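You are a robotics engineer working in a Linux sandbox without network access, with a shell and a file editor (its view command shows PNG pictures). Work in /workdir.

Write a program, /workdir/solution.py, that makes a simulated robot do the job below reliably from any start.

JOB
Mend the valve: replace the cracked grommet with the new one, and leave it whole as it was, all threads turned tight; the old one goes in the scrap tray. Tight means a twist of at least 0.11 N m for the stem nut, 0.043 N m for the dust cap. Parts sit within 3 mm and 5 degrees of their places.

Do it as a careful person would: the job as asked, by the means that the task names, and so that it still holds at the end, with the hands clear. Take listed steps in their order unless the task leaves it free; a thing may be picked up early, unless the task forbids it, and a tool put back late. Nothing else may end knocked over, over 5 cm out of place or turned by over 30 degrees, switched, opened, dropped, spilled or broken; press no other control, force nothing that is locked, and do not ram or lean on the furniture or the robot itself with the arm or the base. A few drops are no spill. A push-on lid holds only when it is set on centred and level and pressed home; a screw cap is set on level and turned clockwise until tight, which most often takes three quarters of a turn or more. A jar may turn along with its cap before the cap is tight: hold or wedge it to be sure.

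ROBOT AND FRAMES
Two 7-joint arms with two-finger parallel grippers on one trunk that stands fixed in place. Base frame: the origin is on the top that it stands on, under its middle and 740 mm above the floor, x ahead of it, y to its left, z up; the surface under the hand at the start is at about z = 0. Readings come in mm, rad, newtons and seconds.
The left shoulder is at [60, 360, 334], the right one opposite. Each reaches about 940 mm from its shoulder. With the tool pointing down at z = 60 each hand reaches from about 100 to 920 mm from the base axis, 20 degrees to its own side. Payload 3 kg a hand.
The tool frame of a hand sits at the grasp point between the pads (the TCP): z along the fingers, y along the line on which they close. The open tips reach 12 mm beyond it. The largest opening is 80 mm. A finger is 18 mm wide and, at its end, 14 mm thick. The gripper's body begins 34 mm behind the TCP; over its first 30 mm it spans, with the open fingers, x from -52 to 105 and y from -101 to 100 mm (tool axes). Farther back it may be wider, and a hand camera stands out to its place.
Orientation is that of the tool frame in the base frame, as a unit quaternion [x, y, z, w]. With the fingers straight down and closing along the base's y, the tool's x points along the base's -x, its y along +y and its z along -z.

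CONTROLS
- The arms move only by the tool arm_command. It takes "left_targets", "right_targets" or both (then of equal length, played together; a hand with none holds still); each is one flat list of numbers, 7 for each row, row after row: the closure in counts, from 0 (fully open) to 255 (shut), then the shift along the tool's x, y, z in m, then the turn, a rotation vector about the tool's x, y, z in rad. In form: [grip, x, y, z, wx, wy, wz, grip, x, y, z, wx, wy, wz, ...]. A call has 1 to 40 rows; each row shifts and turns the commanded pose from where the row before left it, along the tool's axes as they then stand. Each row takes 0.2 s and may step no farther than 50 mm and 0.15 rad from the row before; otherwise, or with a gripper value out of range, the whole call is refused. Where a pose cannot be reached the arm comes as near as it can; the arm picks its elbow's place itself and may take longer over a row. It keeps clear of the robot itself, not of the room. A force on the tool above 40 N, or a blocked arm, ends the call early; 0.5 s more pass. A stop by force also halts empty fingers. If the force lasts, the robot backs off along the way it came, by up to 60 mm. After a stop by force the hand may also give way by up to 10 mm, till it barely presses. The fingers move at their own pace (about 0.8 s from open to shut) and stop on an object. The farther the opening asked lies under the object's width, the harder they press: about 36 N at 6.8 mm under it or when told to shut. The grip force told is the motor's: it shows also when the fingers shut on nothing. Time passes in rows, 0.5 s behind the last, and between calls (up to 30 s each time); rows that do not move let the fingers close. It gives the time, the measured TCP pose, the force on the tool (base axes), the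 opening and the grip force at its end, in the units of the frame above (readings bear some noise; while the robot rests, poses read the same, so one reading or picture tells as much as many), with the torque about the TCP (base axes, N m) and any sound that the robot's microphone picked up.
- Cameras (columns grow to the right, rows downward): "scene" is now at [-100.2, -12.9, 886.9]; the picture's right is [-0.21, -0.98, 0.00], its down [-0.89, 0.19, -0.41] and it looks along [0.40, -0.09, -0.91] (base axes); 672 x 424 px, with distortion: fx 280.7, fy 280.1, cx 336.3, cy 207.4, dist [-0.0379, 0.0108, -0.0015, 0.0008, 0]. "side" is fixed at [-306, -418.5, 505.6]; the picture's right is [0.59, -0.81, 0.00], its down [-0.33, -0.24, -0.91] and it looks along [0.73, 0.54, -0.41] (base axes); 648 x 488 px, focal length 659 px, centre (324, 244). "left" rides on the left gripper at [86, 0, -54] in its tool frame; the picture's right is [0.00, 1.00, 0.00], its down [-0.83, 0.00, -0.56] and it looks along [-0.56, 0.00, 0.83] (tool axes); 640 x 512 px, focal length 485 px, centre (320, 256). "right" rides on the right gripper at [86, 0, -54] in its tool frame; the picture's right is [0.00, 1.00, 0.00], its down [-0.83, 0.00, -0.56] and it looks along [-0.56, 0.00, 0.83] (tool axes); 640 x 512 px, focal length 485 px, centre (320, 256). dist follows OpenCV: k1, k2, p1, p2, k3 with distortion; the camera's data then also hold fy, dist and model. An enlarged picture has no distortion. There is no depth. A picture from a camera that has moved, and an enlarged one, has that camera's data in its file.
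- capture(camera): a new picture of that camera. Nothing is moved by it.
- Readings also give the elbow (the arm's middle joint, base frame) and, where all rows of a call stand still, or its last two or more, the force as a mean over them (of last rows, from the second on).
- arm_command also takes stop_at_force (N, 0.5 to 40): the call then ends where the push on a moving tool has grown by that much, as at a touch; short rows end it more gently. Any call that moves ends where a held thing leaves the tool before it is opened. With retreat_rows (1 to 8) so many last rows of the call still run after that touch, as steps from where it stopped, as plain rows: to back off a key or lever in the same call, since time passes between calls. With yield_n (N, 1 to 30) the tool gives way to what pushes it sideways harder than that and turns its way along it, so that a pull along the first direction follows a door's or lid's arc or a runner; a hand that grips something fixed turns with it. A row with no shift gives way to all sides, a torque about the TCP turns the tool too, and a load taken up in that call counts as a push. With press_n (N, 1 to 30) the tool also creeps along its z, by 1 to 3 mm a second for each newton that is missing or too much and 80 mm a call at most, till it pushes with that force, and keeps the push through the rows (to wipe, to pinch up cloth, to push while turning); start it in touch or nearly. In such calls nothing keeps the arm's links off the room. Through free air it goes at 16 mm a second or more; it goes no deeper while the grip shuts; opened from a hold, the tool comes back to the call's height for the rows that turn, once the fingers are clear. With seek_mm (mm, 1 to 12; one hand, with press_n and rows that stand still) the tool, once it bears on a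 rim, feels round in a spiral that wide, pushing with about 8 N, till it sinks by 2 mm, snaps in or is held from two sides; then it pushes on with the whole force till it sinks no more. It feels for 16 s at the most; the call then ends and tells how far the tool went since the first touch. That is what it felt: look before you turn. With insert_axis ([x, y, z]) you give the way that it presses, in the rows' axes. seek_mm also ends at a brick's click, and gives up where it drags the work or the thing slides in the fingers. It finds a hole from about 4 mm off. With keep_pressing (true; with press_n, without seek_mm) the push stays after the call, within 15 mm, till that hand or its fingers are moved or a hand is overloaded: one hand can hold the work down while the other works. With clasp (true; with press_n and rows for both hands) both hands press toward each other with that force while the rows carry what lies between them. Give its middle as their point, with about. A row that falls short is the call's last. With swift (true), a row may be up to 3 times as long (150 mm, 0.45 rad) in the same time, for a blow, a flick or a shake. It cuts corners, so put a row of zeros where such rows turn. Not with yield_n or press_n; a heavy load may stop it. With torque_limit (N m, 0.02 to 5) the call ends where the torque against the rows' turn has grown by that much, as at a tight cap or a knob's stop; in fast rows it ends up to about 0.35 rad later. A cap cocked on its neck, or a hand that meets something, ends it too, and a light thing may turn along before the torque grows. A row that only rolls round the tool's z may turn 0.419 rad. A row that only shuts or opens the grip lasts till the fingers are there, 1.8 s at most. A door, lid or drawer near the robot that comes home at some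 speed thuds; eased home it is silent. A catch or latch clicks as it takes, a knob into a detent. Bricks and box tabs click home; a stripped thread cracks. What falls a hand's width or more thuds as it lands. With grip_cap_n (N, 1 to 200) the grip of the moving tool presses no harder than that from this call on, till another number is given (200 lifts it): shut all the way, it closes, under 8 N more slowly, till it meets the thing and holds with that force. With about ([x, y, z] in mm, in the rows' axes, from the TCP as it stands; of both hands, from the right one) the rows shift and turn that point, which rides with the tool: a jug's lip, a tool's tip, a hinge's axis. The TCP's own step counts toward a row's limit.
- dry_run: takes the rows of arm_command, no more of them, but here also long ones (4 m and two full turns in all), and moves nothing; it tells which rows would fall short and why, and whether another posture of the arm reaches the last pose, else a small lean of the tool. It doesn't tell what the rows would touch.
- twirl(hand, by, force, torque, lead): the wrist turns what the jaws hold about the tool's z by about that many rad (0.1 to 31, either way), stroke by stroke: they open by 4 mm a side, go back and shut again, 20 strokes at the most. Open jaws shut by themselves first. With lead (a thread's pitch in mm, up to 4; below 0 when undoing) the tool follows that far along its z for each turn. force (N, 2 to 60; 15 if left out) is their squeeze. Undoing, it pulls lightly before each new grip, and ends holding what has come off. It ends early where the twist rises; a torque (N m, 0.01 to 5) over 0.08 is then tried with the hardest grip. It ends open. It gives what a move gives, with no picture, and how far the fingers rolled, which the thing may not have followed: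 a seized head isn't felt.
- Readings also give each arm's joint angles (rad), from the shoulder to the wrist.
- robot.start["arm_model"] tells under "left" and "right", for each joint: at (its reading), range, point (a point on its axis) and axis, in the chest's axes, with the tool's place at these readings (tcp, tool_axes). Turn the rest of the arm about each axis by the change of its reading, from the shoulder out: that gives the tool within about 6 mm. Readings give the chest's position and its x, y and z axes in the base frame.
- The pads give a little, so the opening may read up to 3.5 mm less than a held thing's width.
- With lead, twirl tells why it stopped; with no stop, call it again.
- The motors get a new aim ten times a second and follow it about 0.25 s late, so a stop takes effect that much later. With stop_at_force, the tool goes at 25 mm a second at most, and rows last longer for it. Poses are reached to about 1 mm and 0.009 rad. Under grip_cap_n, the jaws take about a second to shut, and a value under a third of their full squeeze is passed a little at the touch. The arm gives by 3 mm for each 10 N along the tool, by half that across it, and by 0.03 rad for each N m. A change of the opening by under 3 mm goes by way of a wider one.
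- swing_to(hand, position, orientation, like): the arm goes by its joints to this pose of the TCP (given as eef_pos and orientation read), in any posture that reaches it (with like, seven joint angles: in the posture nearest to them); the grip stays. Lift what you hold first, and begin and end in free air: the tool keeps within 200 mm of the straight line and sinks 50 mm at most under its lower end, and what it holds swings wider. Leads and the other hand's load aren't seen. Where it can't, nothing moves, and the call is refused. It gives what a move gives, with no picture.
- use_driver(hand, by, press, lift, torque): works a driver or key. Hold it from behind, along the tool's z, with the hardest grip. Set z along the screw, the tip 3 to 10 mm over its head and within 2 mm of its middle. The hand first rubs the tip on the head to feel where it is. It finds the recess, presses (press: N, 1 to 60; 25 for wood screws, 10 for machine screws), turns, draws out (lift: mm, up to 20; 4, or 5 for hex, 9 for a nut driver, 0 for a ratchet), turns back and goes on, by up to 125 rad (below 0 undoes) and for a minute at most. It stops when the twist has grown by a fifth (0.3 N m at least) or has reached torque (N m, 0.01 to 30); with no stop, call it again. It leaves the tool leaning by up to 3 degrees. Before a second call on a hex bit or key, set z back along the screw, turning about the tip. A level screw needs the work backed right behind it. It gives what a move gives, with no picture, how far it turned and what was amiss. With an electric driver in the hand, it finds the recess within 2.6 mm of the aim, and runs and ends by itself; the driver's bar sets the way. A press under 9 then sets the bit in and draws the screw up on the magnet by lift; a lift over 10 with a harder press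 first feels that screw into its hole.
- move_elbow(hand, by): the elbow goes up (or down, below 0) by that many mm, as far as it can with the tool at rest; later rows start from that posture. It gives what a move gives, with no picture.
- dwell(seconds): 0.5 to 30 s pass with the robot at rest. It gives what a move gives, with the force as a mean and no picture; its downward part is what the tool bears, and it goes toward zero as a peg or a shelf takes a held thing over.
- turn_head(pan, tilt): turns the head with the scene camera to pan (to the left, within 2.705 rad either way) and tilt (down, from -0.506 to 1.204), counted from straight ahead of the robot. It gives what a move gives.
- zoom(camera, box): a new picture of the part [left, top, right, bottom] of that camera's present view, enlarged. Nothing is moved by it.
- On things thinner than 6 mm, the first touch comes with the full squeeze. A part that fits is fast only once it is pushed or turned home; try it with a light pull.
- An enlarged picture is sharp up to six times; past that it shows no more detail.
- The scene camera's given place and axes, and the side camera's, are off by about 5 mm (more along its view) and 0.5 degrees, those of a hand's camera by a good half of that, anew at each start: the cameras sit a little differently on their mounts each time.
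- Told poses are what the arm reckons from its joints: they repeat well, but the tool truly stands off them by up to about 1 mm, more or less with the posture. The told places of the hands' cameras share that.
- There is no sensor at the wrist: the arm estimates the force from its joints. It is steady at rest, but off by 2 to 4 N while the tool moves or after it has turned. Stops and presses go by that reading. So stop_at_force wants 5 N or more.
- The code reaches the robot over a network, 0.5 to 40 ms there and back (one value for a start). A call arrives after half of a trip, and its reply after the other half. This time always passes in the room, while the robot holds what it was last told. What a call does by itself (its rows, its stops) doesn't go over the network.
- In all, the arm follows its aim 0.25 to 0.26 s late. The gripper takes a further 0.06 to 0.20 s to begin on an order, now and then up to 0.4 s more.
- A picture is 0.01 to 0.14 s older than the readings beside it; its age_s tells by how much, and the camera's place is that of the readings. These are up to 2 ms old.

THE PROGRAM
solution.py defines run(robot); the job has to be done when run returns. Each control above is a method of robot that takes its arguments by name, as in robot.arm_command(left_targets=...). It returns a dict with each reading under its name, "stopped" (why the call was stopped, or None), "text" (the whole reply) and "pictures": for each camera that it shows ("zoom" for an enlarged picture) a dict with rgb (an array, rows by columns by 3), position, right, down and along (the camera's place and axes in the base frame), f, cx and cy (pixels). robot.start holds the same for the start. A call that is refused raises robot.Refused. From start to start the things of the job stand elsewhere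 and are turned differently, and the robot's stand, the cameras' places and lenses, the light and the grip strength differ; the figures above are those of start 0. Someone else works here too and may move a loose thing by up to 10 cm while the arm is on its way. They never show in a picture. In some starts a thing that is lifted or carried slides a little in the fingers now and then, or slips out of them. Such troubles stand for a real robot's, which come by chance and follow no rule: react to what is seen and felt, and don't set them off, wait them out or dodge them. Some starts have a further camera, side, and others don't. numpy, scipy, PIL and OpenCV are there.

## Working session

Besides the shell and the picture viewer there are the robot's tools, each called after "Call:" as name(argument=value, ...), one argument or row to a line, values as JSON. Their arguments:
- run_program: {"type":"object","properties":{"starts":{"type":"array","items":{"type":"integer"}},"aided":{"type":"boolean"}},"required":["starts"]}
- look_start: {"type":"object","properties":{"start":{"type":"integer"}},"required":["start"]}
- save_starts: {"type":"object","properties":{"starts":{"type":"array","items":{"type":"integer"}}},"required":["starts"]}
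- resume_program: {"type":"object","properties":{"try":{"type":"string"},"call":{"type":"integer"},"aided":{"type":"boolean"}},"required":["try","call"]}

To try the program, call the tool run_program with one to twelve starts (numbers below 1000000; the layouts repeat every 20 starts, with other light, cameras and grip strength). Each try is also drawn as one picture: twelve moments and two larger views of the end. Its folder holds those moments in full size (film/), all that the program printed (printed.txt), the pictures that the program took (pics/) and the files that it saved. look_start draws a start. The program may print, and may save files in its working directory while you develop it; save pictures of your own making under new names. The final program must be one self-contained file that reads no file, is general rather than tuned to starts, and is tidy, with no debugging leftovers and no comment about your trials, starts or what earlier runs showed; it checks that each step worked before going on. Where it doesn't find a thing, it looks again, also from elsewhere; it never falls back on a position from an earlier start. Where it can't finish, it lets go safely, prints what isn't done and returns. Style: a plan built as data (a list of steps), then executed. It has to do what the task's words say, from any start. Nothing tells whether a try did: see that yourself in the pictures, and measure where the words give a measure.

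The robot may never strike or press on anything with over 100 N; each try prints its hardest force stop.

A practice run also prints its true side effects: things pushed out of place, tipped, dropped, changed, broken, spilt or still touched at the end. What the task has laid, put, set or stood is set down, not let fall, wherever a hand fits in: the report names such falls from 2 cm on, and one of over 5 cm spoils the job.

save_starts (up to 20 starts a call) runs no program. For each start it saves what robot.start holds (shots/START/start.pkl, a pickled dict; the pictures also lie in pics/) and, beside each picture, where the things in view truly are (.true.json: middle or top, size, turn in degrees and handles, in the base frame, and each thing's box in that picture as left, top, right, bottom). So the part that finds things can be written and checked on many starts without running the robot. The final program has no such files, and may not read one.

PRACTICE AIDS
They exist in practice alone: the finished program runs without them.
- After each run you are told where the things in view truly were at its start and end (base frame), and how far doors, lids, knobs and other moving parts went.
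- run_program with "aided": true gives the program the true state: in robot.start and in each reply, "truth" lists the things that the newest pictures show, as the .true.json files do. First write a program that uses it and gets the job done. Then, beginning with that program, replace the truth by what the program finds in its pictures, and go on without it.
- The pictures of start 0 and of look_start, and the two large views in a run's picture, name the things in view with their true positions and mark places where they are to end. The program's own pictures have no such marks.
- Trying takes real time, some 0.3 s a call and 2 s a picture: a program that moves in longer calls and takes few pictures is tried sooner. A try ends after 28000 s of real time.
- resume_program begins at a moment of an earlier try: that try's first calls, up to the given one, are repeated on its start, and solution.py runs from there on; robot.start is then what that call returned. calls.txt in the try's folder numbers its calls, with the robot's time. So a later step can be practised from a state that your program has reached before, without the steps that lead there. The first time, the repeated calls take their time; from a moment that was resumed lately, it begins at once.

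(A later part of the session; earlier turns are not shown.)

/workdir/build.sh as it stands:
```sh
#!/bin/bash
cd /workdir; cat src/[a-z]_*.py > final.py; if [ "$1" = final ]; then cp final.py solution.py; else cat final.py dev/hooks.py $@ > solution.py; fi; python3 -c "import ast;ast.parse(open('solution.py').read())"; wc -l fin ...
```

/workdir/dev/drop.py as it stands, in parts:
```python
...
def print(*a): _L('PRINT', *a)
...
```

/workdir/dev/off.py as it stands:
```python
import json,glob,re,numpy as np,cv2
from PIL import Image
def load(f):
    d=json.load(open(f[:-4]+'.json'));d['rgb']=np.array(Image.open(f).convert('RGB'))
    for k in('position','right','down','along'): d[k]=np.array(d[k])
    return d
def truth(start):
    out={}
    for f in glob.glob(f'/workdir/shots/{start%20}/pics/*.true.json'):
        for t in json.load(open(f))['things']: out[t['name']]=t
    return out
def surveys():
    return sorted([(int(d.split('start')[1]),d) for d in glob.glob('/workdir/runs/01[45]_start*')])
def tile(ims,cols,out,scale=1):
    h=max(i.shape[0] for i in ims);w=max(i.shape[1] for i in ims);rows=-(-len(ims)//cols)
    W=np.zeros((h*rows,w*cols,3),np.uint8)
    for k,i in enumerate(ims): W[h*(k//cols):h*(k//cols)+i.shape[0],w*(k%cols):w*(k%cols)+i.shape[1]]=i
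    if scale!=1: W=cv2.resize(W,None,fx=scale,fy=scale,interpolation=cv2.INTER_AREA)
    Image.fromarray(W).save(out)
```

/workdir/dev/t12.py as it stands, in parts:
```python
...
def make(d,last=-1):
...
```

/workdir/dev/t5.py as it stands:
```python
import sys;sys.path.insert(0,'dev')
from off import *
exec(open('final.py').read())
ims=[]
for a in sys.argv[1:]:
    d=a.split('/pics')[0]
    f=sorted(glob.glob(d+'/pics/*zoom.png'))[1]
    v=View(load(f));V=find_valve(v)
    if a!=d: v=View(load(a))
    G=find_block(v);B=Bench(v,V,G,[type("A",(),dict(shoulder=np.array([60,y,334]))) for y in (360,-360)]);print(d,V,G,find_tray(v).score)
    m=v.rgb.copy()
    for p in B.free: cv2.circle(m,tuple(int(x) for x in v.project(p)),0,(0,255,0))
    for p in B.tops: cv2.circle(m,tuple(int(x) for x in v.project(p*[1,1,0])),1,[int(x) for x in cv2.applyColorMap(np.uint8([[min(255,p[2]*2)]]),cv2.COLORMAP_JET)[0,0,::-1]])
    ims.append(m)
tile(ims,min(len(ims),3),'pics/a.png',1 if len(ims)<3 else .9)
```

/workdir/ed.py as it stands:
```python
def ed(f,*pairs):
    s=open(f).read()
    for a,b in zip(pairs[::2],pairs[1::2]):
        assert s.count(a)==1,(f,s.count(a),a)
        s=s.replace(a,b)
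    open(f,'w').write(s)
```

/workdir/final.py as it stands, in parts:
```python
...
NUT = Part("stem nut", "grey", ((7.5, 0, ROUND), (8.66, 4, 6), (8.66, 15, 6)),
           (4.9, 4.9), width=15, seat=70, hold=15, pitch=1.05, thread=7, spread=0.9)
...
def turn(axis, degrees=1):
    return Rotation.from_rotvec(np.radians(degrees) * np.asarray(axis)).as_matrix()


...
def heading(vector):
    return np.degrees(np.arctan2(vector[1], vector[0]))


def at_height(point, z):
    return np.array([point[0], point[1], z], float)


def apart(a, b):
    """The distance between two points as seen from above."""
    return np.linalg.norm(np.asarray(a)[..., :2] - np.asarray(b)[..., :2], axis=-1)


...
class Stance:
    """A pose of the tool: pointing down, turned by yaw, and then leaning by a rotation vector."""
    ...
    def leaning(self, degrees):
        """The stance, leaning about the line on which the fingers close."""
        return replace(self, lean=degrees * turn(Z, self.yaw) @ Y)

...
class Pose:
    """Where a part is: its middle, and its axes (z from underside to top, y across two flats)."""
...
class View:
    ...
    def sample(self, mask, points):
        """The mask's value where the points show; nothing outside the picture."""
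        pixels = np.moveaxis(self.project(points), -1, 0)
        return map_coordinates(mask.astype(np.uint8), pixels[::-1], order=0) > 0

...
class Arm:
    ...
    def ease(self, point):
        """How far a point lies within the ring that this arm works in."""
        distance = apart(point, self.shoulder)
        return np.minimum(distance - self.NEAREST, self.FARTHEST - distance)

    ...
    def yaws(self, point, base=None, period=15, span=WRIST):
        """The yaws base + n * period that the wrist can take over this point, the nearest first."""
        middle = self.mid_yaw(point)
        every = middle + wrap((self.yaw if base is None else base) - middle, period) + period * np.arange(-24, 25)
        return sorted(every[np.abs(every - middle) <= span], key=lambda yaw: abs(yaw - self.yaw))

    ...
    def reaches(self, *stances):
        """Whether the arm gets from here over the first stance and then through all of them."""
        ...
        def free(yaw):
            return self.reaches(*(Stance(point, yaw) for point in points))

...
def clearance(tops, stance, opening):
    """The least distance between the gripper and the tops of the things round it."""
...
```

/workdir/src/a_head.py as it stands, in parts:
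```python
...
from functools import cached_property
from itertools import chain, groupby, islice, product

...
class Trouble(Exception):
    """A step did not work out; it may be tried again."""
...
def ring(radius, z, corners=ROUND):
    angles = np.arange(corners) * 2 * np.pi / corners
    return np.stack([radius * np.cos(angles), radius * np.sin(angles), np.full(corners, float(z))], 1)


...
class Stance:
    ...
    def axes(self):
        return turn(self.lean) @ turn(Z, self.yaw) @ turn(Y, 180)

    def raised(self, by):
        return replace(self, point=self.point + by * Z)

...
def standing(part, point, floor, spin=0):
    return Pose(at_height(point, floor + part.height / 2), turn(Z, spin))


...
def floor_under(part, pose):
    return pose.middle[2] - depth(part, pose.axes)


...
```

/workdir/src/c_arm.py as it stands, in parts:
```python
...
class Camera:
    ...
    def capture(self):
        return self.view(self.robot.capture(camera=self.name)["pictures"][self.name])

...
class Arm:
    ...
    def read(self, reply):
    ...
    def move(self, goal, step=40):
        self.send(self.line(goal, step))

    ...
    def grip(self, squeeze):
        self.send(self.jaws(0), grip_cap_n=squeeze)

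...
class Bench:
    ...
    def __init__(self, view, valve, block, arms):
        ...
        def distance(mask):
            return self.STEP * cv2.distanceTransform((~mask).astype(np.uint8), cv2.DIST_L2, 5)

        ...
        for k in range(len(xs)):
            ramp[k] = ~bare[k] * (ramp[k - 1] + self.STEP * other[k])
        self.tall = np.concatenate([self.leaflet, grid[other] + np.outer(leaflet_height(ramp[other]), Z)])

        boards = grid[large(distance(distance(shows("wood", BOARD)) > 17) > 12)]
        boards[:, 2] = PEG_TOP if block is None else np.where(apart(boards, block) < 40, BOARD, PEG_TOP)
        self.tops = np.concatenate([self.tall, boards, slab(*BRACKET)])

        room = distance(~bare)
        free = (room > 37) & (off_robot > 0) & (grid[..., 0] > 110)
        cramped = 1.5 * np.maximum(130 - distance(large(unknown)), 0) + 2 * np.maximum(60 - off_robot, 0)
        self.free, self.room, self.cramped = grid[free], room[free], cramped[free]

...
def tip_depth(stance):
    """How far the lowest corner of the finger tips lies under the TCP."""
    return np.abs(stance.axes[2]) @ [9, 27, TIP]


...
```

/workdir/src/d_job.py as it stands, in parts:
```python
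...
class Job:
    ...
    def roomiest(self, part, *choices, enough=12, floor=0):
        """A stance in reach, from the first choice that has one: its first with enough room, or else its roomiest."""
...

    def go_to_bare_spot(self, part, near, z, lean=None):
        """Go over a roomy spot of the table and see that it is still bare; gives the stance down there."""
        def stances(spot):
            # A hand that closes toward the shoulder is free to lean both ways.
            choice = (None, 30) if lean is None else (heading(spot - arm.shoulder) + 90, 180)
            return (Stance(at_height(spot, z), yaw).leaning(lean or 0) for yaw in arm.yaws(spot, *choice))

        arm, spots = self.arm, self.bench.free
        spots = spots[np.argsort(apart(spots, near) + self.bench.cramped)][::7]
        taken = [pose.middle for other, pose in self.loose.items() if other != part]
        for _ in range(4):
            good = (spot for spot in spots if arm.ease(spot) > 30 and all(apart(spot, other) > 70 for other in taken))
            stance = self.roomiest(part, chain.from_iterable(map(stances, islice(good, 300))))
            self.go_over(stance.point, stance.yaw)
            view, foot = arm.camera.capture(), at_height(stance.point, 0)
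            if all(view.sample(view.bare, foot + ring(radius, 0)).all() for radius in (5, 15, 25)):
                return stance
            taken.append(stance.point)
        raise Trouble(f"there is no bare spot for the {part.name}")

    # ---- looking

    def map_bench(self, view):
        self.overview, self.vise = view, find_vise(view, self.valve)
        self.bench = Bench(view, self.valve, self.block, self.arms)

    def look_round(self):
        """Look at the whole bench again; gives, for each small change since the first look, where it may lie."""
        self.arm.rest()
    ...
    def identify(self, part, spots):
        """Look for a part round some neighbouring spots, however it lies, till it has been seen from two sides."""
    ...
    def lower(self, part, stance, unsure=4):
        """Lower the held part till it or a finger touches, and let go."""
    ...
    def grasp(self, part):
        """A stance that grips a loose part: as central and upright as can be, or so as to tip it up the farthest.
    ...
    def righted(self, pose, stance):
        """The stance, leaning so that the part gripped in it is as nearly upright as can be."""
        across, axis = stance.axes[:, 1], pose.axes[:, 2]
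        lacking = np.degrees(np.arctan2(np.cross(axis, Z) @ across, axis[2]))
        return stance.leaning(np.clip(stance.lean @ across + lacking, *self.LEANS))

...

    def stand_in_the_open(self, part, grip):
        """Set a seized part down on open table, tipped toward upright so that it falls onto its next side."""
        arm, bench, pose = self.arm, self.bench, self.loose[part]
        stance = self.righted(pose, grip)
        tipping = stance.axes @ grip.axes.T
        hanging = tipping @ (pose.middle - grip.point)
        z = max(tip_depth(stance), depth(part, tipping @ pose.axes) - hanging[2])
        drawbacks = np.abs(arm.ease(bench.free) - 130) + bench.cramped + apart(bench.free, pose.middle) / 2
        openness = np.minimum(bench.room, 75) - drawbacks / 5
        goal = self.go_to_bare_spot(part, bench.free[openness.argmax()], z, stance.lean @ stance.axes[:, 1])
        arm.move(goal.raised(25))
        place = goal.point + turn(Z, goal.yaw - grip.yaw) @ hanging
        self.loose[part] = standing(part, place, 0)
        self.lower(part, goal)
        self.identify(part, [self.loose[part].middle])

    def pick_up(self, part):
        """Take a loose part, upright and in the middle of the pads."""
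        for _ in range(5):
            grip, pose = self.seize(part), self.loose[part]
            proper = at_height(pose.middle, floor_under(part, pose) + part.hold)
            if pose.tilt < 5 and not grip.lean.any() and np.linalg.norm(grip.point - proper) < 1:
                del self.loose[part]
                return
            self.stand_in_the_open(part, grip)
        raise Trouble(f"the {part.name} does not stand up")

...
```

```bash
cd /workdir && grep -E "< grasp|go_to_bare_spot|PRINT|CAL|DRY" runs/036_start35/log.txt | cut -c1-170 | tail -120
```

```text
CAL right [250.2  100.28  96.5 ] [-0.8  -0.6   3.1  -0.21  0.01 -0.12]
  > go_to_bare_spot dust cap [250.2  100.28  96.5 ] 13
  < go_to_bare_spot [[165.  95.  13.] yaw -6 lean [0. 0. 0.]]
  > go_to_bare_spot stem nut [250.2  100.28  96.5 ] 15
  < go_to_bare_spot [[295. -10.  15.] yaw 150 lean [0. 0. 0.]]
    PRINT DROP stem nut
PRINT take the stem nut off: the stem nut does not sit right between the fingers
  PRINT found stem nut <[294.58 -10.92   7.5 ] tilt 0.0 spin 30 s 0.58> true (294, -11, 8, 60, 0) valve [250. 100.]
      < grasp [[294.58 -10.92  15.  ] yaw 90 lean [0. 0. 0.]]
      < grasp [[294.72 -10.71  15.  ] yaw 90 lean [0. 0. 0.]]
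  > go_to_bare_spot stem nut [250.2  100.28  96.5 ] 15
  < go_to_bare_spot [[330. -50.  15.] yaw 90 lean [0. 0. 0.]]
  > go_to_bare_spot seat washer [250.2  100.28  96.5 ] 10.50
  < go_to_bare_spot [[350.   25.   10.5] yaw 144 lean [0. 0. 0.]]
    PRINT DROP seat washer
PRINT take the seat washer off: the seat washer does not sit right between the fingers
  PRINT found seat washer <[348.51  25.18   2.  ] tilt 0.0 spin 2 s 0.68> true (348, 25, 2, -60, 0) valve [250. 100.]
      < grasp [[348.51  25.18  10.5 ] yaw 114 lean [0. 0. 0.]]
      < grasp [[347.84  25.65  10.5 ] yaw 114 lean [0. 0. 0.]]
  > go_to_bare_spot seat washer [250.2  100.28  96.5 ] 10.50
  < go_to_bare_spot [[270.  -10.   10.5] yaw 114 lean [0. 0. 0.]]
      PRINT DROP cracked grommet
PRINT lay the cracked grommet in the scrap tray: the cracked grommet does not sit right between the fingers
  PRINT found cracked grommet <[242.96 -16.72   4.02] tilt 0.2 spin -176 s 0.58> true (243, -17, 4, -65, 0) valve [250. 100.]
      < grasp [[242.96 -16.72  12.  ] yaw 204 lean [0. 0. 0.]]
      < grasp [[242.75 -16.88  12.  ] yaw 204 lean [0. 0. 0.]]
      < grasp [[195.06 -19.15  28.  ] yaw 180 lean [0. 0. 0.]]
      < grasp [[195.8 -20.5  28. ] yaw 180 lean [0. 0. 0.]]
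  PRINT DROP new grommet
PRINT fit the new grommet: the new grommet does not sit right between the fingers
  PRINT found new grommet <[196.03 -19.13  19.95] tilt 0.0 spin 0 s 0.51> true (196, -19, 20, -97, 6) valve [250. 100.]
      < grasp [[196.03 -19.13  27.95] yaw 114 lean [0. 0. 0.]]
      < grasp [[195.6  -18.65  27.95] yaw 114 lean [0. 0. 0.]]
      < grasp [[269.8  -10.61  10.5 ] yaw 114 lean [0. 0. 0.]]
      < grasp [[270.21 -10.54  10.5 ] yaw 114 lean [0. 0. 0.]]
  PRINT DROP seat washer
PRINT fit the seat washer: the seat washer does not sit right between the fingers
  PRINT found seat washer <[ 367.78 -103.42    2.  ] tilt 0.0 spin 2 s 0.68> true (368, -104, 2, -121, 0) valve [250. 100.]
      < grasp [[ 367.78 -103.42   10.5 ] yaw 114 lean [0. 0. 0.]]
      < grasp [[ 367.62 -102.68   10.5 ] yaw 114 lean [0. 0. 0.]]
      < grasp [[329.69 -50.72  15.  ] yaw 91 lean [0. 0. 0.]]
      < grasp [[329.82 -50.18  15.  ] yaw 91 lean [0. 0. 0.]]
  PRINT DROP stem nut
PRINT screw the stem nut tight: the stem nut does not sit right between the fingers
  PRINT found stem nut <[328.83 -49.54   7.5 ] tilt 0.0 spin 30 s 0.57> true (329, -50, 8, 60, 0) valve [250. 100.]
      < grasp [[328.83 -49.54  15.  ] yaw 30 lean [0. 0. 0.]]
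      < grasp [[329.25 -49.48  15.  ] yaw 30 lean [0. 0. 0.]]
      < grasp [[164.65  95.51  13.  ] yaw 10 lean [0. 0. 0.]]
      < grasp [[165.02  95.46  13.  ] yaw 9 lean [0. 0. 0.]]
  PRINT DROP dust cap
PRINT screw the dust cap tight: the dust cap does not sit right between the fingers
  PRINT found dust cap <[163.25 165.78   6.5 ] tilt 180.0 spin 2 s 0.55> true (163, 165, 7, 91, 180) valve [250. 100.]
      < grasp [[163.35 165.21  12.88] yaw 99 lean [10.  2.  0.]]
      < grasp [[163.18 165.24  12.88] yaw 100 lean [10.  2.  0.]]
PRINT screw the dust cap tight: the dust cap is not where it was
        DRY row 3: the arm would meet the other arm; short by 7.0 mm and 0.0 rad; 
  PRINT found dust cap <[136.19 221.89   6.5 ] tilt 180.0 spin 2 s 0.61> true (136, 222, 7, 91, 180) valve [250. 100.]
      < grasp [[136.38 220.7   13.85] yaw 99 lean [20.  3.  0.]]
      < grasp [[136.08 221.11  13.85] yaw 99 lean [20.  3.  0.]]
      > go_to_bare_spot dust cap [140.  95.   0.] 14.94 42.00
      < go_to_bare_spot [[160.   135.    14.94] yaw 169 lean [ -8. -41.   0.]]
      < grasp [[162.45 132.64  12.88] yaw -2 lean [ 0. 10.  0.]]
      < grasp [[162.14 132.3   12.88] yaw -2 lean [ 0. 10.  0.]]
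      > go_to_bare_spot dust cap [140.  95.   0.] 14.65 -20.00
      < go_to_bare_spot [[160.   135.    14.65] yaw -11 lean [ -4. -20.   0.]]
      < grasp [[164.6  132.83  12.88] yaw -11 lean [ 2. 10.  0.]]
      < grasp [[164.5  133.31  12.88] yaw -12 lean [ 2. 10.  0.]]
      > go_to_bare_spot dust cap [140.  95.   0.] 14.65 -20.00
      < go_to_bare_spot [[160.   135.    14.65] yaw -11 lean [ -4. -20.   0.]]
      < grasp [[168.09 133.13  12.88] yaw -11 lean [ 2. 10.  0.]]
      < grasp [[167.76 133.09  12.88] yaw -11 lean [ 2. 10.  0.]]
      > go_to_bare_spot dust cap [140.  95.   0.] 14.65 -20.00
      < go_to_bare_spot [[160.   135.    14.65] yaw -11 lean [ -4. -20.   0.]]
      < grasp [[164.69 133.53  14.18] yaw 168 lean [ -5. -24.   0.]]
      < grasp [[167.27 133.04  12.88] yaw -11 lean [ 2. 10.  0.]]
      > go_to_bare_spot dust cap [140.  95.   0.] 14.65 -20.00
      < go_to_bare_spot [[160.   135.    14.65] yaw -11 lean [ -4. -20.   0.]]
PRINT screw the dust cap tight: the dust cap does not stand up
PRINT Not done: screw the dust cap tight; see that the cracked grommet is in the tray
```

```bash
cd /workdir && python3 dev/t5.py runs/036_start40 runs/036_start35; cat dev/t18.py
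```

```text
runs/036_start40 [244.55405852 104.96898211  96.5       ] [277.61449867  -1.91943718  10.        ] 0.9775265375773112
runs/036_start35 [243.96527145  97.50505648  96.5       ] [189.07565692 -22.07724667  10.        ] 0.9837715784708659
import sys,pickle;sys.path.insert(0,'dev')
from t12 import *
P={p.name:p for p in (OLD,NEW,WASHER,NUT,CAP)}
def case(d,name):
    j,v=make(d);log=open(d+'/log.txt').read();part=P[name];j.on_stem=set()
    for n,p in P.items():
        t=eval(re.findall(r"'%s': (\([^)]*\))"%n,log)[-1])
        if apart(t[:3],j.valve)<4: j.on_stem.add(p)
        else: j.loose[p]=Pose(np.array(t[:3],float),np.eye(3))
    V=[];S=[]
    recs=[l for l in log.split('\n') if l.strip().startswith('REC')]
    for k in [k for k,l in enumerate(recs) if name in l and 'None true' not in l][-2:]:
        e=pickle.load(open(f'{d}/fit_{k+1:03d}.pkl','rb'));V.append(View(dict(e['picture'],rgb=cv2.imdecode(e['jpg'],1)),e['mount']));S.append(j.loose[part])
    j.loose[part]=triangulate(V,part,S) or j.loose[part]
    return j,part,V
if __name__=='__main__':
  ims=[]
  for d,name in (('23','seat washer'),('24','cracked grommet'),('25','new grommet'),('28','dust cap'),('29','stem nut'),('34','new grommet')):
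    j,part,V=case('runs/033_start'+d,name);ims.append(V[0].rgb);p=j.loose[part]
    try: g=j.grasp(part);print(d,p.middle,round(p.tilt),'->',g.point,round(g.yaw),round(g.lean@g.axes[:,1]))
    except Trouble as t: print(d,p.middle,round(p.tilt),t)
  tile(ims,3,'pics/b.png',.7)
```

View /workdir/pics/a.png

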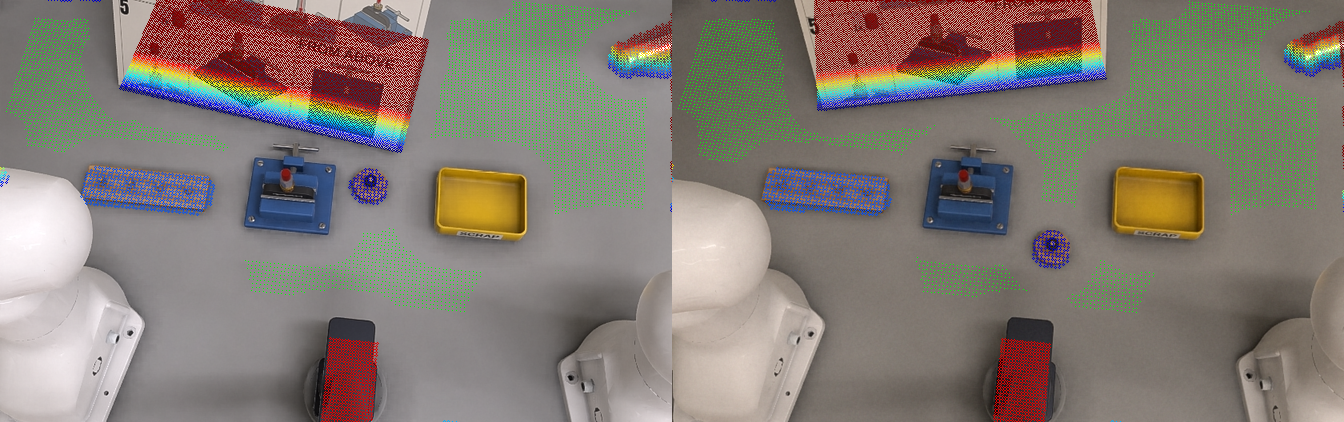

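```bash
cd /workdir && cp -r src /tmp/src_036 && python3 - <<'E'
from ed import ed
ed('src/d_job.py',
'''        """Go over a roomy spot of the table and see that it is still bare; gives the stance down there."""
        def stances(spot):
            # A hand that closes toward the shoulder is free to lean both ways.
            choice = (None, 30) if lean is None else (heading(spot - arm.shoulder) + 90, 180)
            return (Stance(at_height(spot, z), yaw).leaning(lean or 0) for yaw in arm.yaws(spot, *choice))

        arm, spots = self.arm, self.bench.free
''',
'''        """Go over a roomy spot of the table and see that it is still bare; gives the stance down there.

        A part that is set down with a lean may need tipping again, so the hand must be free to lean both ways there.
        """
        def stances(spot):
            for yaw in arm.yaws(spot, period=30):
                stance = Stance(at_height(spot, z), yaw)
                ends = [] if lean is None else [stance.leaning(end) for end in self.LEANS]
                if all(clearance(tops, end, part.width + self.SLACK) > 18 and arm.reaches(end) for end in ends):
                    yield stance.leaning(lean or 0)

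        arm, spots, tops = self.arm, self.bench.free, self.tops(but=part)
''')
E
./build.sh dev/drop.py
cat > dev/t19.py <<'E'
import sys,time;sys.path.insert(0,'dev')
from t12 import *
for d in sys.argv[1:]:
    j,v=make(d);arm=j.arm
    for P in ([163,-22],[163,165],j.valve[:2]+[70,-60]):
        pose=Pose(at_height(P,7.5),turn(Z,30)@turn(X,90));j.loose={NUT:pose}
        bench=j.bench
        drawbacks = np.abs(arm.ease(bench.free) - 130) + bench.cramped + apart(bench.free, pose.middle) / 2
        openness = np.minimum(bench.room, 75) - drawbacks / 5
        class Done(Exception): pass
        def go_over(p,y,z=0): raise Done(p,y)
        j.go_over=go_over; n=[0]
        def dry(**k): n[0]+=1; return {'text':''}
        j.robot.dry_run=dry
        t=time.time()
        try: j.go_to_bare_spot(NUT,bench.free[openness.argmax()],15,42)
        except Done as e:
            p,y=e.args; t=time.time()-t; res=[]
            for flip in (0,180):
              for dy in (-10,0,10):
                j.loose[NUT]=Pose(at_height(p,7.5)+turn(Z,y)@[5*np.sign(dy),0,0],turn(Z,y+flip+dy)@turn(Y,90))
                g=j.grasp(NUT);res.append(round(np.linalg.norm(j.righted(j.loose[NUT],g).lean-g.lean)))
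            print(d[-8:],arm.side,j.valve,bench.free[openness.argmax()],'->',p,round(y),res,'%.1fs'%t,n)
        except Trouble as e: print(d,e,time.time()-t)
E
python3 dev/t19.py runs/036_start* runs/035_start*
```

```text
1377 final.py
_start30 left [200.  50.  96.] [ 365. -220.    0.] -> [395. 450.  15.] 60 [62, 62, 62, 62, 62, 62] 3.6s [30]
_start30 left [200.  50.  96.] [430. 450.   0.] -> [410. 465.  15.] 90 [62, 62, 62, 62, 62, 62] 0.1s [40]
_start30 left [200.  50.  96.] [ 365. -220.    0.] -> [395. 450.  15.] 60 [62, 62, 62, 62, 62, 62] 3.0s [30]
_start31 right [300. 100.  96.] [155.  95.   0.] -> [ 425. -180.   15.] 150 [62, 62, 62, 62, 62, 62] 1.7s [158]
_start31 right [300. 100.  96.] [155.  95.   0.] -> [ 425. -180.   15.] 150 [62, 62, 62, 62, 62, 62] 1.7s [158]
_start31 right [300. 100.  96.] [ 440. -175.    0.] -> [ 430. -185.   15.] 150 [62, 62, 62, 62, 62, 62] 0.1s [21]
_start32 right [250. 100.  96.] [140.  90.   0.] -> [ 425. -245.   15.] 150 [62, 62, 52, 62, 62, 62] 2.2s [90]
_start32 right [250. 100.  96.] [140.  90.   0.] -> [ 425. -245.   15.] 150 [62, 62, 52, 62, 62, 62] 2.1s [90]
_start32 right [250. 100.  96.] [ 465. -235.    0.] -> [ 465. -235.   15.] 0 [62, 62, 42, 62, 62, 62] 0.0s [9]
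_start33 right [300. 100.  96.] [170. -15.   0.] -> [125. 140.  15.] 150 [62, 62, 62, 62, 62, 62] 0.5s [33]
_start33 right [300. 100.  96.] [170. -15.   0.] -> [125. 140.  15.] 150 [62, 62, 62, 62, 62, 62] 0.5s [33]
_start33 right [300. 100.  96.] [170. -15.   0.] -> [125. 140.  15.] 150 [62, 62, 62, 62, 62, 62] 0.5s [33]
_start35 right [250. 100.  96.] [315. -25.   0.] -> [ 425. -205.   15.] 150 [62, 62, 62, 62, 62, 62] 1.5s [86]
_start35 right [250. 100.  96.] [140.  95.   0.] -> [ 420. -200.   15.] 150 [62, 62, 62, 62, 62, 62] 2.1s [81]
_start35 right [250. 100.  96.] [320. -25.   0.] -> [ 430. -200.   15.] 150 [62, 62, 62, 62, 62, 62] 1.4s [92]
runs/036_start36 there is no room for the hand at the stem nut 4.35040545463562
runs/036_start36 there is no room for the hand at the stem nut 4.398699045181274
runs/036_start36 there is no room for the hand at the stem nut 4.781404972076416
_start38 right [250. 101.  96.] [ 465. -240.    0.] -> [ 600. -225.   15.] 30 [62, 62, 62, 62, 62, 62] 2.5s [332]
_start38 right [250. 101.  96.] [ 465. -240.    0.] -> [ 600. -225.   15.] 30 [62, 62, 62, 62, 62, 62] 2.5s [332]
_start38 right [250. 101.  96.] [ 465. -240.    0.] -> [ 600. -225.   15.] 30 [62, 62, 62, 62, 62, 62] 2.6s [332]
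_start40 right [250. 100.  96.] [155. -65.   0.] -> [ 425. -230.   15.] 150 [62, 62, 62, 62, 62, 62] 1.0s [108]
_start40 right [250. 100.  96.] [145.  70.   0.] -> [ 425. -215.   15.] 150 [62, 62, 62, 62, 62, 62] 0.9s [81]
_start40 right [250. 100.  96.] [ 450. -190.    0.] -> [ 445. -205.   15.] 180 [62, 62, 62, 62, 62, 62] 0.1s [28]
_start61 right [250. 150.  96.] [275.  25.   0.] -> [ 425. -155.   15.] 180 [62, 62, 52, 62, 62, 62] 1.2s [69]
_start61 right [250. 150.  96.] [115. 105.   0.] -> [ 420. -155.   15.] 180 [62, 62, 52, 62, 62, 62] 1.3s [90]
_start61 right [250. 150.  96.] [275.  25.   0.] -> [ 425. -155.   15.] 180 [62, 62, 52, 62, 62, 62] 1.0s [69]
_start62 right [200. 150.  96.] [380. -85.   0.] -> [380. -85.  15.] 180 [62, 62, 62, 62, 62, 52] 0.0s [13]
_start62 right [200. 150.  96.] [385. -85.   0.] -> [385. -85.  15.] 180 [62, 62, 62, 62, 62, 52] 0.0s [13]
_start62 right [200. 150.  96.] [385. -85.   0.] -> [385. -85.  15.] 180 [62, 62, 62, 62, 62, 52] 0.0s [13]
_start65 left [200.  50.  96.] [ 435. -195.    0.] -> [ 435. -200.   15.] 0 [62, 62, 62, 62, 62, 62] 0.0s [9]
_start65 left [200.  50.  96.] [ 435. -195.    0.] -> [ 435. -200.   15.] 0 [62, 62, 62, 62, 62, 62] 0.0s [9]
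_start65 left [200.  50.  96.] [ 435. -195.    0.] -> [ 435. -200.   15.] 0 [62, 62, 62, 62, 62, 62] 0.0s [9]
_start66 left [250.   0.  96.] [140. -90.   0.] -> [ 350. -305.   15.] 0 [62, 62, 62, 62, 62, 62] 1.0s [18]
_start66 left [250.   0.  96.] [140. -90.   0.] -> [ 350. -305.   15.] 0 [62, 62, 62, 62, 62, 62] 1.1s [18]
_start66 left [250.   0.  96.] [140. -90.   0.] -> [ 350. -305.   15.] 0 [62, 62, 62, 62, 62, 62] 1.1s [18]
_start69 right [200. 100.  96.] [ 405. -115.    0.] -> [ 405. -115.   15.] 0 [62, 62, 62, 62, 62, 62] 0.0s [9]
_start69 right [200. 100.  96.] [ 405. -115.    0.] -> [ 405. -115.   15.] 0 [62, 62, 62, 62, 62, 62] 0.0s [9]
_start69 right [200. 100.  96.] [ 405. -115.    0.] -> [ 405. -115.   15.] 0 [62, 62, 62, 62, 62, 62] 0.0s [9]
_start70 left [200.  50.  96.] [215. -75.   0.] -> [ 375. -255.   15.] -180 [62, 62, 62, 62, 62, 62] 0.9s [23]
_start70 left [200.  50.  96.] [215. -75.   0.] -> [ 375. -255.   15.] -180 [62, 62, 62, 62, 62, 62] 0.9s [23]
_start70 left [200.  50.  96.] [ 365. -245.    0.] -> [ 370. -260.   15.] -180 [62, 62, 62, 62, 62, 62] 0.1s [12]
_start73 right [300. 100.  96.] [200.  25.   0.] -> [155. 150.  15.] 120 [62, 62, 62, 62, 62, 62] 0.7s [48]
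runs/035_start73 there is no room for the hand at the stem nut 3.7842953205108643
_start73 right [300. 100.  96.] [200.  25.   0.] -> [155. 150.  15.] 120 [62, 62, 62, 62, 62, 62] 0.7s [48]
_start74 right [200. 200.  96.] [380. -80.   0.] -> [380. -80.  15.] 180 [62, 62, 62, 62, 62, 62] 0.0s [12]
_start74 right [200. 200.  96.] [380. -80.   0.] -> [380. -80.  15.] 180 [62, 62, 62, 62, 62, 62] 0.0s [12]
_start74 right [200. 200.  96.] [380. -80.   0.] -> [380. -80.  15.] 180 [62, 62, 62, 62, 62, 62] 0.0s [12]
_start76 left [250.   0.  96.] [145. -65.   0.] -> [385. 285.  15.] 60 [62, 62, 62, 62, 62, 62] 2.8s [33]
_start76 left [250.   0.  96.] [355. 125.   0.] -> [375. 280.  15.] 60 [62, 62, 62, 62, 62, 62] 1.1s [24]
_start76 left [250.   0.  96.] [370. 105.   0.] -> [390. 295.  15.] 60 [62, 62, 62, 62, 62, 62] 1.6s [43]
runs/035_start77 there is no room for the hand at the stem nut 2.9865026473999023
runs/035_start77 there is no room for the hand at the stem nut 3.028895378112793
runs/035_start77 there is no room for the hand at the stem nut 3.049745559692383
```

```bash
cd /workdir && python3 - <<'E'
from ed import ed
s=open('src/d_job.py').read()
a=s.index('    def go_to_bare_spot'); b=s.index('    # ---- looking')
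s=s[:a]+'''    def go_to_bare_spot(self, part, near, z, lean=0, later_leans=()):
        """Go over a roomy spot of the table and see that it is still bare; gives the stance down there."""
        def stances(leans):
            for spot in (spot for spot in spots if all(apart(spot, other) > 70 for other in taken)):
                for stance in (Stance(at_height(spot, z), yaw) for yaw in arm.yaws(spot, period=30)):
                    later = list(map(stance.leaning, leans))
                    if all(clearance(tops, each, 30) > 18 for each in later) and all(map(arm.reaches, later)):
                        yield stance.leaning(lean)

        arm, spots, tops = self.arm, self.bench.free, self.tops(but=part)
        spots = spots[np.argsort(apart(spots, near) + self.bench.cramped)][::7]
        spots = spots[arm.ease(spots) > 30]
        taken = [pose.middle for other, pose in self.loose.items() if other != part]
        for _ in range(4):
            stance = self.roomiest(part, stances(later_leans), stances(()))
            self.go_over(stance.point, stance.yaw)
            view, foot = arm.camera.capture(), at_height(stance.point, 0)
            if all(view.sample(view.bare, foot + ring(radius, 0)).all() for radius in (5, 15, 25)):
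                return stance
            taken.append(stance.point)
        raise Trouble(f"there is no bare spot for the {part.name}")

'''+s[b:]
a=s.index('    def stand_in_the_open'); b=s.index('    def pick_up')
s=s[:a]+'''    def stand_in_the_open(self, part, grip):
        """Set a seized part down on open table, tipped toward upright so that it falls onto its next side.

        If that will not stand it up, the spot is one where the hand can lean both ways to tip it again.
        """
        arm, pose = self.arm, self.loose[part]
        stance = self.righted(pose, grip)
        tipping = stance.axes @ grip.axes.T
        hanging = Pose(tipping @ (pose.middle - grip.point), tipping @ pose.axes)
        z = max(tip_depth(stance), -floor_under(part, hanging))
        later_leans = self.LEANS if hanging.tilt > 35 else (0,)
        goal = self.go_to_bare_spot(part, pose.middle, z, stance.lean @ stance.axes[:, 1], later_leans)
        arm.move(goal.raised(25))
        self.loose[part] = standing(part, goal.point + turn(Z, goal.yaw - grip.yaw) @ hanging.middle, 0)
        self.lower(part, goal)
        self.identify(part, [self.loose[part].middle])

'''+s[b:]
open('src/d_job.py','w').write(s)
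ed('src/c_arm.py','''        room = distance(~bare)
        free = (room > 37) & (off_robot > 0) & (grid[..., 0] > 110)
''','''        free = (distance(~bare) > 37) & (off_robot > 0) & (grid[..., 0] > 110)
''','''self.free, self.room, self.cramped = grid[free], room[free], cramped[free]''','''self.free, self.cramped = grid[free], cramped[free]''')
E
grep -n "chain\|islice\|\.room\b" src/*.py
sed -i 's/from itertools import chain, groupby/from itertools import groupby/' src/a_head.py
./build.sh dev/drop.py
cat > dev/t19.py <<'E'
import sys,time;sys.path.insert(0,'dev')
from t12 import *
for d in sys.argv[1:]:
    j,v=make(d);arm=j.arm
    for P,L in (([163,-22],1),([163,165],1),([163,165],0),(j.valve[:2]+[70,-60],0)):
        pose=Pose(at_height(P,7.5),turn(Z,30)@turn(X,90));j.loose={NUT:pose}
        class Done(Exception): pass
        def go_over(p,y,z=0): raise Done(p,y)
        j.go_over=go_over; n=[0]
        def dry(**k): n[0]+=1; return {'text':''}
        j.robot.dry_run=dry
        t=time.time()
        try: j.go_to_bare_spot(NUT,pose.middle,15,42,j.LEANS if L else (0,))
        except Done as e:
            p,y=e.args; t=time.time()-t; res=[]
            for flip in (0,180)*L:
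              for dy in (-10,0,10):
                j.loose[NUT]=Pose(at_height(p,7.5)+turn(Z,y)@[5*np.sign(dy),0,0],turn(Z,y+flip+dy)@turn(Y,90))
                g=j.grasp(NUT);res.append(round(np.linalg.norm(j.righted(j.loose[NUT],g).lean-g.lean)))
            print(d[-8:],arm.side,j.valve,P,'->',p,round(y),res,'%.1fs'%t,n)
        except Trouble as e: print(d,e,time.time()-t)
E
python3 dev/t19.py runs/036_start3[0368] runs/035_start7*
```

```text
src/a_head.py:10:from itertools import chain, groupby, islice, product
src/b_see.py:181:    likely = islice((pose for pose in rough if tinted(view, part, pose) > 0.3), 3)
1374 final.py
_start30 left [200.  50.  96.] [163, -22] -> [390. 455.  15.] 60 [62, 62, 62, 52, 62, 62] 3.1s [11]
_start30 left [200.  50.  96.] [163, 165] -> [390. 440.  15.] 60 [62, 62, 62, 52, 62, 62] 0.7s [9]
_start30 left [200.  50.  96.] [163, 165] -> [390. 440.  15.] 60 [] 1.0s [24]
_start30 left [200.  50.  96.] [270. -10.] -> [380. 430.  15.] 0 [] 4.1s [67]
_start33 right [300. 100.  96.] [163, -22] -> [140. 145.  15.] 120 [62, 62, 62, 62, 62, 62] 0.6s [9]
_start33 right [300. 100.  96.] [163, 165] -> [120. 140.  15.] 150 [62, 62, 62, 62, 62, 62] 0.3s [9]
_start33 right [300. 100.  96.] [163, 165] -> [185. 155.  15.] 120 [] 0.2s [10]
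_start33 right [300. 100.  96.] [370.  40.] -> [375. 260.  15.] 30 [] 1.4s [64]
_start36 left [250.   0.  96.] [163, -22] -> [135. -45.  15.] -90 [62, 62, 62, 0, 17, 32] 7.7s [10]
_start36 left [250.   0.  96.] [163, 165] -> [140. -45.  15.] -90 [62, 62, 62, 0, 17, 32] 12.2s [11]
_start36 left [250.   0.  96.] [163, 165] -> [385. 295.  15.] -120 [] 5.6s [253]
_start36 left [250.   0.  96.] [320. -60.] -> [380. 190.  15.] -150 [] 12.0s [471]
_start38 right [250. 101.  96.] [163, -22] -> [ 595. -220.   15.] 30 [62, 62, 62, 62, 62, 62] 3.5s [49]
_start38 right [250. 101.  96.] [163, 165] -> [ 610. -215.   15.] 30 [62, 62, 62, 62, 62, 62] 3.2s [60]
_start38 right [250. 101.  96.] [163, 165] -> [ 365. -240.   15.] 0 [] 1.5s [65]
_start38 right [250. 101.  96.] [320.  41.] -> [ 365. -240.   15.] 0 [] 0.6s [30]
_start70 left [200.  50.  96.] [163, -22] -> [ 370. -265.   15.] -180 [62, 62, 62, 62, 62, 62] 1.3s [9]
_start70 left [200.  50.  96.] [163, 165] -> [380. 445.  15.] 90 [62, 62, 62, 62, 62, 62] 0.8s [9]
_start70 left [200.  50.  96.] [163, 165] -> [380. 445.  15.] 60 [] 2.1s [80]
_start70 left [200.  50.  96.] [270. -10.] -> [ 360. -250.   15.] 0 [] 2.7s [132]
_start73 right [300. 100.  96.] [163, -22] -> [150. 135.  15.] 120 [62, 62, 62, 62, 62, 62] 0.6s [9]
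_start73 right [300. 100.  96.] [163, 165] -> [145. 130.  15.] 120 [62, 62, 62, 62, 62, 62] 0.2s [9]
_start73 right [300. 100.  96.] [163, 165] -> [145. 100.  15.] 90 [] 0.2s [20]
_start73 right [300. 100.  96.] [370.  40.] -> [385. 270.  15.] 30 [] 1.4s [75]
_start74 right [200. 200.  96.] [163, -22] -> [ 345. -145.   15.] 120 [62, 62, 62, 62, 62, 62] 0.7s [11]
_start74 right [200. 200.  96.] [163, 165] -> [385. -80.  15.] 180 [62, 62, 62, 62, 62, 62] 1.1s [9]
_start74 right [200. 200.  96.] [163, 165] -> [325. -75.  15.] 0 [] 2.6s [125]
_start74 right [200. 200.  96.] [270. 140.] -> [335. -75.  15.] 0 [] 2.6s [118]
_start76 left [250.   0.  96.] [163, -22] -> [385. 305.  15.] 60 [62, 62, 62, 62, 62, 62] 2.5s [9]
_start76 left [250.   0.  96.] [163, 165] -> [380. 295.  15.] 60 [62, 62, 62, 62, 62, 62] 0.6s [9]
_start76 left [250.   0.  96.] [163, 165] -> [365. 245.  15.] 60 [] 2.7s [136]
_start76 left [250.   0.  96.] [320. -60.] -> [ 125. -140.   15.] -150 [] 7.0s [289]
_start77 right [150. 200.  96.] [163, -22] -> [ 380. -220.   15.] 150 [62, 62, 62, 30, 30, 30] 28.1s [7]
_start77 right [150. 200.  96.] [163, 165] -> [ 380. -220.   15.] 150 [62, 62, 62, 30, 30, 30] 27.7s [7]
_start77 right [150. 200.  96.] [163, 165] -> [ 380. -220.   15.] 150 [] 28.8s [125]
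_start77 right [150. 200.  96.] [220. 140.] -> [ 380. -220.   15.] 150 [] 27.6s [96]
```

```bash
cd /workdir && sed -i 's/later_leans = self.LEANS if hanging.tilt > 35 else (0,)/later_leans = self.LEANS if hanging.tilt > 35 else ()/' src/d_job.py && ./build.sh dev/drop.py && python3 dev/t5.py runs/035_start77 runs/036_start36
```

```text
1374 final.py
runs/035_start77 [141.58336694 193.80138033  96.5       ] [ 72.92238642 102.81910002  10.        ] 0.9739896138509114
runs/036_start36 [251.67025578  -2.11516843  96.5       ] [ 190.02064013 -143.27403672   10.        ] 1.0076633453369142
```

View /workdir/pics/a.png

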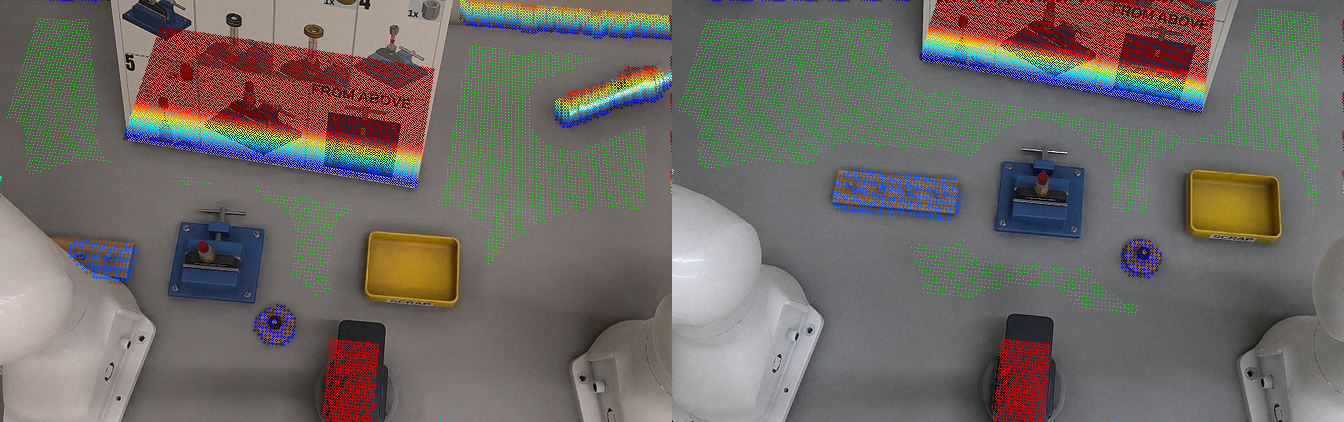

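Call:
run_program(
  starts=[35,40,41,44,48,50],
  aided=true,
)

```text
start 35: the program ran to its end; ended at 1044 s after 738 calls; force stops 0; side effects: none; picture: runs/037_start35/film.png
truly, at the start (base frame, mm): new grommet middle [196.0, -21.0, 20.0], turned -99.0 degrees; seat washer middle [250.0, 100.0, 68.0], turned -90.0 degrees; stem nut middle [250.0, 100.0, 78.0], turned -90.0 degrees; dust cap middle [250.0, 100.0, 97.0], turned -90.0 degrees; cracked grommet middle [250.0, 100.0, 62.0], turned -90.0 degrees; scrap top [270.0, -160.0, 4.0], turned -90.0 degrees; leaflet middle [519.0, 145.0, 133.0], turned -78.0 degrees; peg stand middle [250.0, 300.0, 13.0], turned -90.0 degrees; torch middle [560.0, -440.0, 22.0], turned -65.0 degrees
truly, at the end (base frame, mm): new grommet middle [250.0, 100.0, 62.0], turned -91.0 degrees; seat washer middle [250.0, 100.0, 68.0], turned -46.0 degrees; stem nut middle [250.0, 100.0, 78.0], turned -157.0 degrees; dust cap middle [200.0, 96.0, 7.0], turned 145.0 degrees; cracked grommet middle [288.0, -162.0, 8.0], turned -111.0 degrees; scrap top [270.0, -160.0, 4.0], turned -90.0 degrees; torch middle [560.0, -440.0, 22.0], turned -65.0 degrees; oil can middle [580.0, 650.0, 93.0], turned -70.0 degrees

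start 40: the program ran to its end; ended at 660 s after 476 calls; force stops 0; side effects: none; picture: runs/037_start40/film.png
truly, at the start (base frame, mm): new grommet middle [287.0, -8.0, 20.0], turned -80.0 degrees; seat washer middle [250.0, 100.0, 68.0], turned -90.0 degrees; stem nut middle [250.0, 100.0, 78.0], turned -90.0 degrees; dust cap middle [250.0, 100.0, 97.0], turned -90.0 degrees; cracked grommet middle [250.0, 100.0, 62.0], turned -90.0 degrees; scrap top [270.0, -160.0, 4.0], turned -90.0 degrees; leaflet middle [472.0, 152.0, 133.0], turned -99.0 degrees; peg stand middle [250.0, 300.0, 13.0], turned -90.0 degrees; scrap tray middle [270.0, -160.0, 14.0], turned -90.0 degrees; round peg block middle [287.0, -8.0, 13.0], turned -80.0 degrees; torch middle [560.0, -440.0, 22.0], turned -65.0 degrees
truly, at the end (base frame, mm): new grommet middle [268.0, 53.0, 14.0], turned -80.0 degrees; seat washer middle [385.0, -183.0, 2.0], turned 124.0 degrees; stem nut middle [161.0, 85.0, 8.0], turned 90.0 degrees; dust cap middle [180.0, 5.0, 7.0], turned 91.0 degrees; cracked grommet middle [288.0, -162.0, 8.0], turned -81.0 degrees; scrap top [270.0, -160.0, 4.0], turned -90.0 degrees; oil can middle [580.0, 650.0, 93.0], turned -70.0 degrees; torch middle [560.0, -440.0, 22.0], turned -65.0 degrees

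start 41: the program ran to its end; ended at 575 s after 921 calls; force stops 0; side effects: none; picture: runs/037_start41/film.png
truly, at the start (base frame, mm): new grommet middle [180.0, 25.0, 20.0], turned -107.0 degrees; seat washer middle [250.0, 150.0, 68.0], turned -90.0 degrees; stem nut middle [250.0, 150.0, 78.0], turned -90.0 degrees; dust cap middle [250.0, 150.0, 97.0], turned -90.0 degrees; cracked grommet middle [250.0, 150.0, 62.0], turned -90.0 degrees; scrap top [270.0, -110.0, 4.0], turned -90.0 degrees; leaflet middle [469.0, 197.0, 133.0], turned -78.0 degrees; oil can middle [580.0, 700.0, 93.0], turned -70.0 degrees; scrap tray middle [270.0, -110.0, 14.0], turned -90.0 degrees; peg stand middle [250.0, 350.0, 13.0], turned -90.0 degrees
truly, at the end (base frame, mm): new grommet middle [180.0, 25.0, 20.0], turned -107.0 degrees; seat washer middle [250.0, 150.0, 68.0], turned -90.0 degrees; stem nut middle [276.0, 77.0, 8.0], turned -86.0 degrees; dust cap middle [250.0, 45.0, 7.0], turned -170.0 degrees; cracked grommet middle [250.0, 150.0, 62.0], turned -90.0 degrees; scrap top [270.0, -110.0, 4.0], turned -90.0 degrees; torch middle [560.0, -390.0, 22.0], turned -65.0 degrees; oil can middle [580.0, 700.0, 93.0], turned -70.0 degrees; leaflet middle [469.0, 197.0, 133.0], turned -78.0 degrees; peg stand middle [250.0, 350.0, 13.0], turned -90.0 degrees

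start 44: the program ran to its end; ended at 188 s after 169 calls; force stops 0; side effects: none; picture: runs/037_start44/film.png
truly, at the start (base frame, mm): new grommet middle [252.0, -69.0, 20.0], turned -100.0 degrees; seat washer middle [300.0, 100.0, 68.0], turned -90.0 degrees; stem nut middle [300.0, 100.0, 78.0], turned -90.0 degrees; dust cap middle [300.0, 100.0, 97.0], turned -90.0 degrees; cracked grommet middle [300.0, 100.0, 62.0], turned -90.0 degrees; scrap top [356.0, -48.0, 4.0], turned 83.0 degrees; leaflet middle [569.0, 52.0, 133.0], turned -86.0 degrees; peg stand middle [300.0, 300.0, 13.0], turned -90.0 degrees; oil can middle [630.0, 650.0, 93.0], turned -70.0 degrees; scrap tray middle [356.0, -48.0, 14.0], turned 83.0 degrees
truly, at the end (base frame, mm): new grommet middle [252.0, -69.0, 20.0], turned -100.0 degrees; seat washer middle [300.0, 100.0, 68.0], turned -90.0 degrees; stem nut middle [300.0, 100.0, 78.0], turned -90.0 degrees; dust cap middle [247.0, 118.0, 6.0], turned -161.0 degrees; cracked grommet middle [300.0, 100.0, 62.0], turned -90.0 degrees; scrap top [356.0, -48.0, 4.0], turned 83.0 degrees; torch middle [610.0, -440.0, 22.0], turned -65.0 degrees; oil can middle [630.0, 650.0, 93.0], turned -70.0 degrees; peg stand middle [300.0, 300.0, 13.0], turned -90.0 degrees

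start 48: the program ran to its end; ended at 260 s after 397 calls; force stops 0; side effects: none; picture: runs/037_start48/film.png
truly, at the start (base frame, mm): new grommet middle [224.0, -5.0, 20.0], turned -105.0 degrees; seat washer middle [300.0, 150.0, 68.0], turned -90.0 degrees; stem nut middle [300.0, 150.0, 78.0], turned -90.0 degrees; dust cap middle [300.0, 150.0, 97.0], turned -90.0 degrees; cracked grommet middle [300.0, 150.0, 62.0], turned -90.0 degrees; scrap top [320.0, -110.0, 4.0], turned -90.0 degrees; leaflet middle [532.0, 60.0, 133.0], turned -106.0 degrees; peg stand middle [300.0, 350.0, 13.0], turned -90.0 degrees; scrap tray middle [320.0, -110.0, 14.0], turned -90.0 degrees; torch middle [610.0, -390.0, 22.0], turned -65.0 degrees
truly, at the end (base frame, mm): new grommet middle [224.0, -5.0, 20.0], turned -105.0 degrees; seat washer middle [300.0, 150.0, 68.0], turned -90.0 degrees; stem nut middle [300.0, 150.0, 78.0], turned -90.0 degrees; dust cap middle [522.0, 394.0, 6.0], turned 25.0 degrees; cracked grommet middle [300.0, 150.0, 62.0], turned -90.0 degrees; scrap top [320.0, -110.0, 4.0], turned -90.0 degrees; torch middle [610.0, -390.0, 22.0], turned -65.0 degrees; peg stand middle [300.0, 350.0, 13.0], turned -90.0 degrees; oil can middle [630.0, 701.0, 93.0], turned -70.0 degrees

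start 50: the program ran to its end; ended at 793 s after 1248 calls; force stops 0; side effects: vr worn was dropped, not set down; picture: runs/037_start50/film.png
truly, at the start (base frame, mm): new grommet middle [130.0, -109.0, 20.0], turned -87.0 degrees; seat washer middle [200.0, 50.0, 68.0], turned -90.0 degrees; stem nut middle [200.0, 50.0, 78.0], turned -90.0 degrees; dust cap middle [200.0, 50.0, 97.0], turned -90.0 degrees; cracked grommet middle [200.0, 50.0, 62.0], turned -90.0 degrees; scrap top [220.0, -210.0, 4.0], turned -90.0 degrees; leaflet middle [473.0, 88.0, 133.0], turned -97.0 degrees; torch middle [510.0, -490.0, 22.0], turned -65.0 degrees; scrap tray middle [220.0, -210.0, 14.0], turned -90.0 degrees
truly, at the end (base frame, mm): new grommet middle [130.0, -109.0, 20.0], turned -87.0 degrees; seat washer middle [295.0, -85.0, 2.0], turned 29.0 degrees; stem nut middle [300.0, 135.0, 8.0], turned 70.0 degrees; dust cap middle [209.0, -78.0, 7.0], turned 36.0 degrees; cracked grommet middle [215.0, -94.0, 4.0], turned -91.0 degrees; scrap top [220.0, -210.0, 4.0], turned -90.0 degrees; oil can middle [530.0, 600.0, 93.0], turned -70.0 degrees; torch middle [510.0, -490.0, 22.0], turned -65.0 degrees
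```

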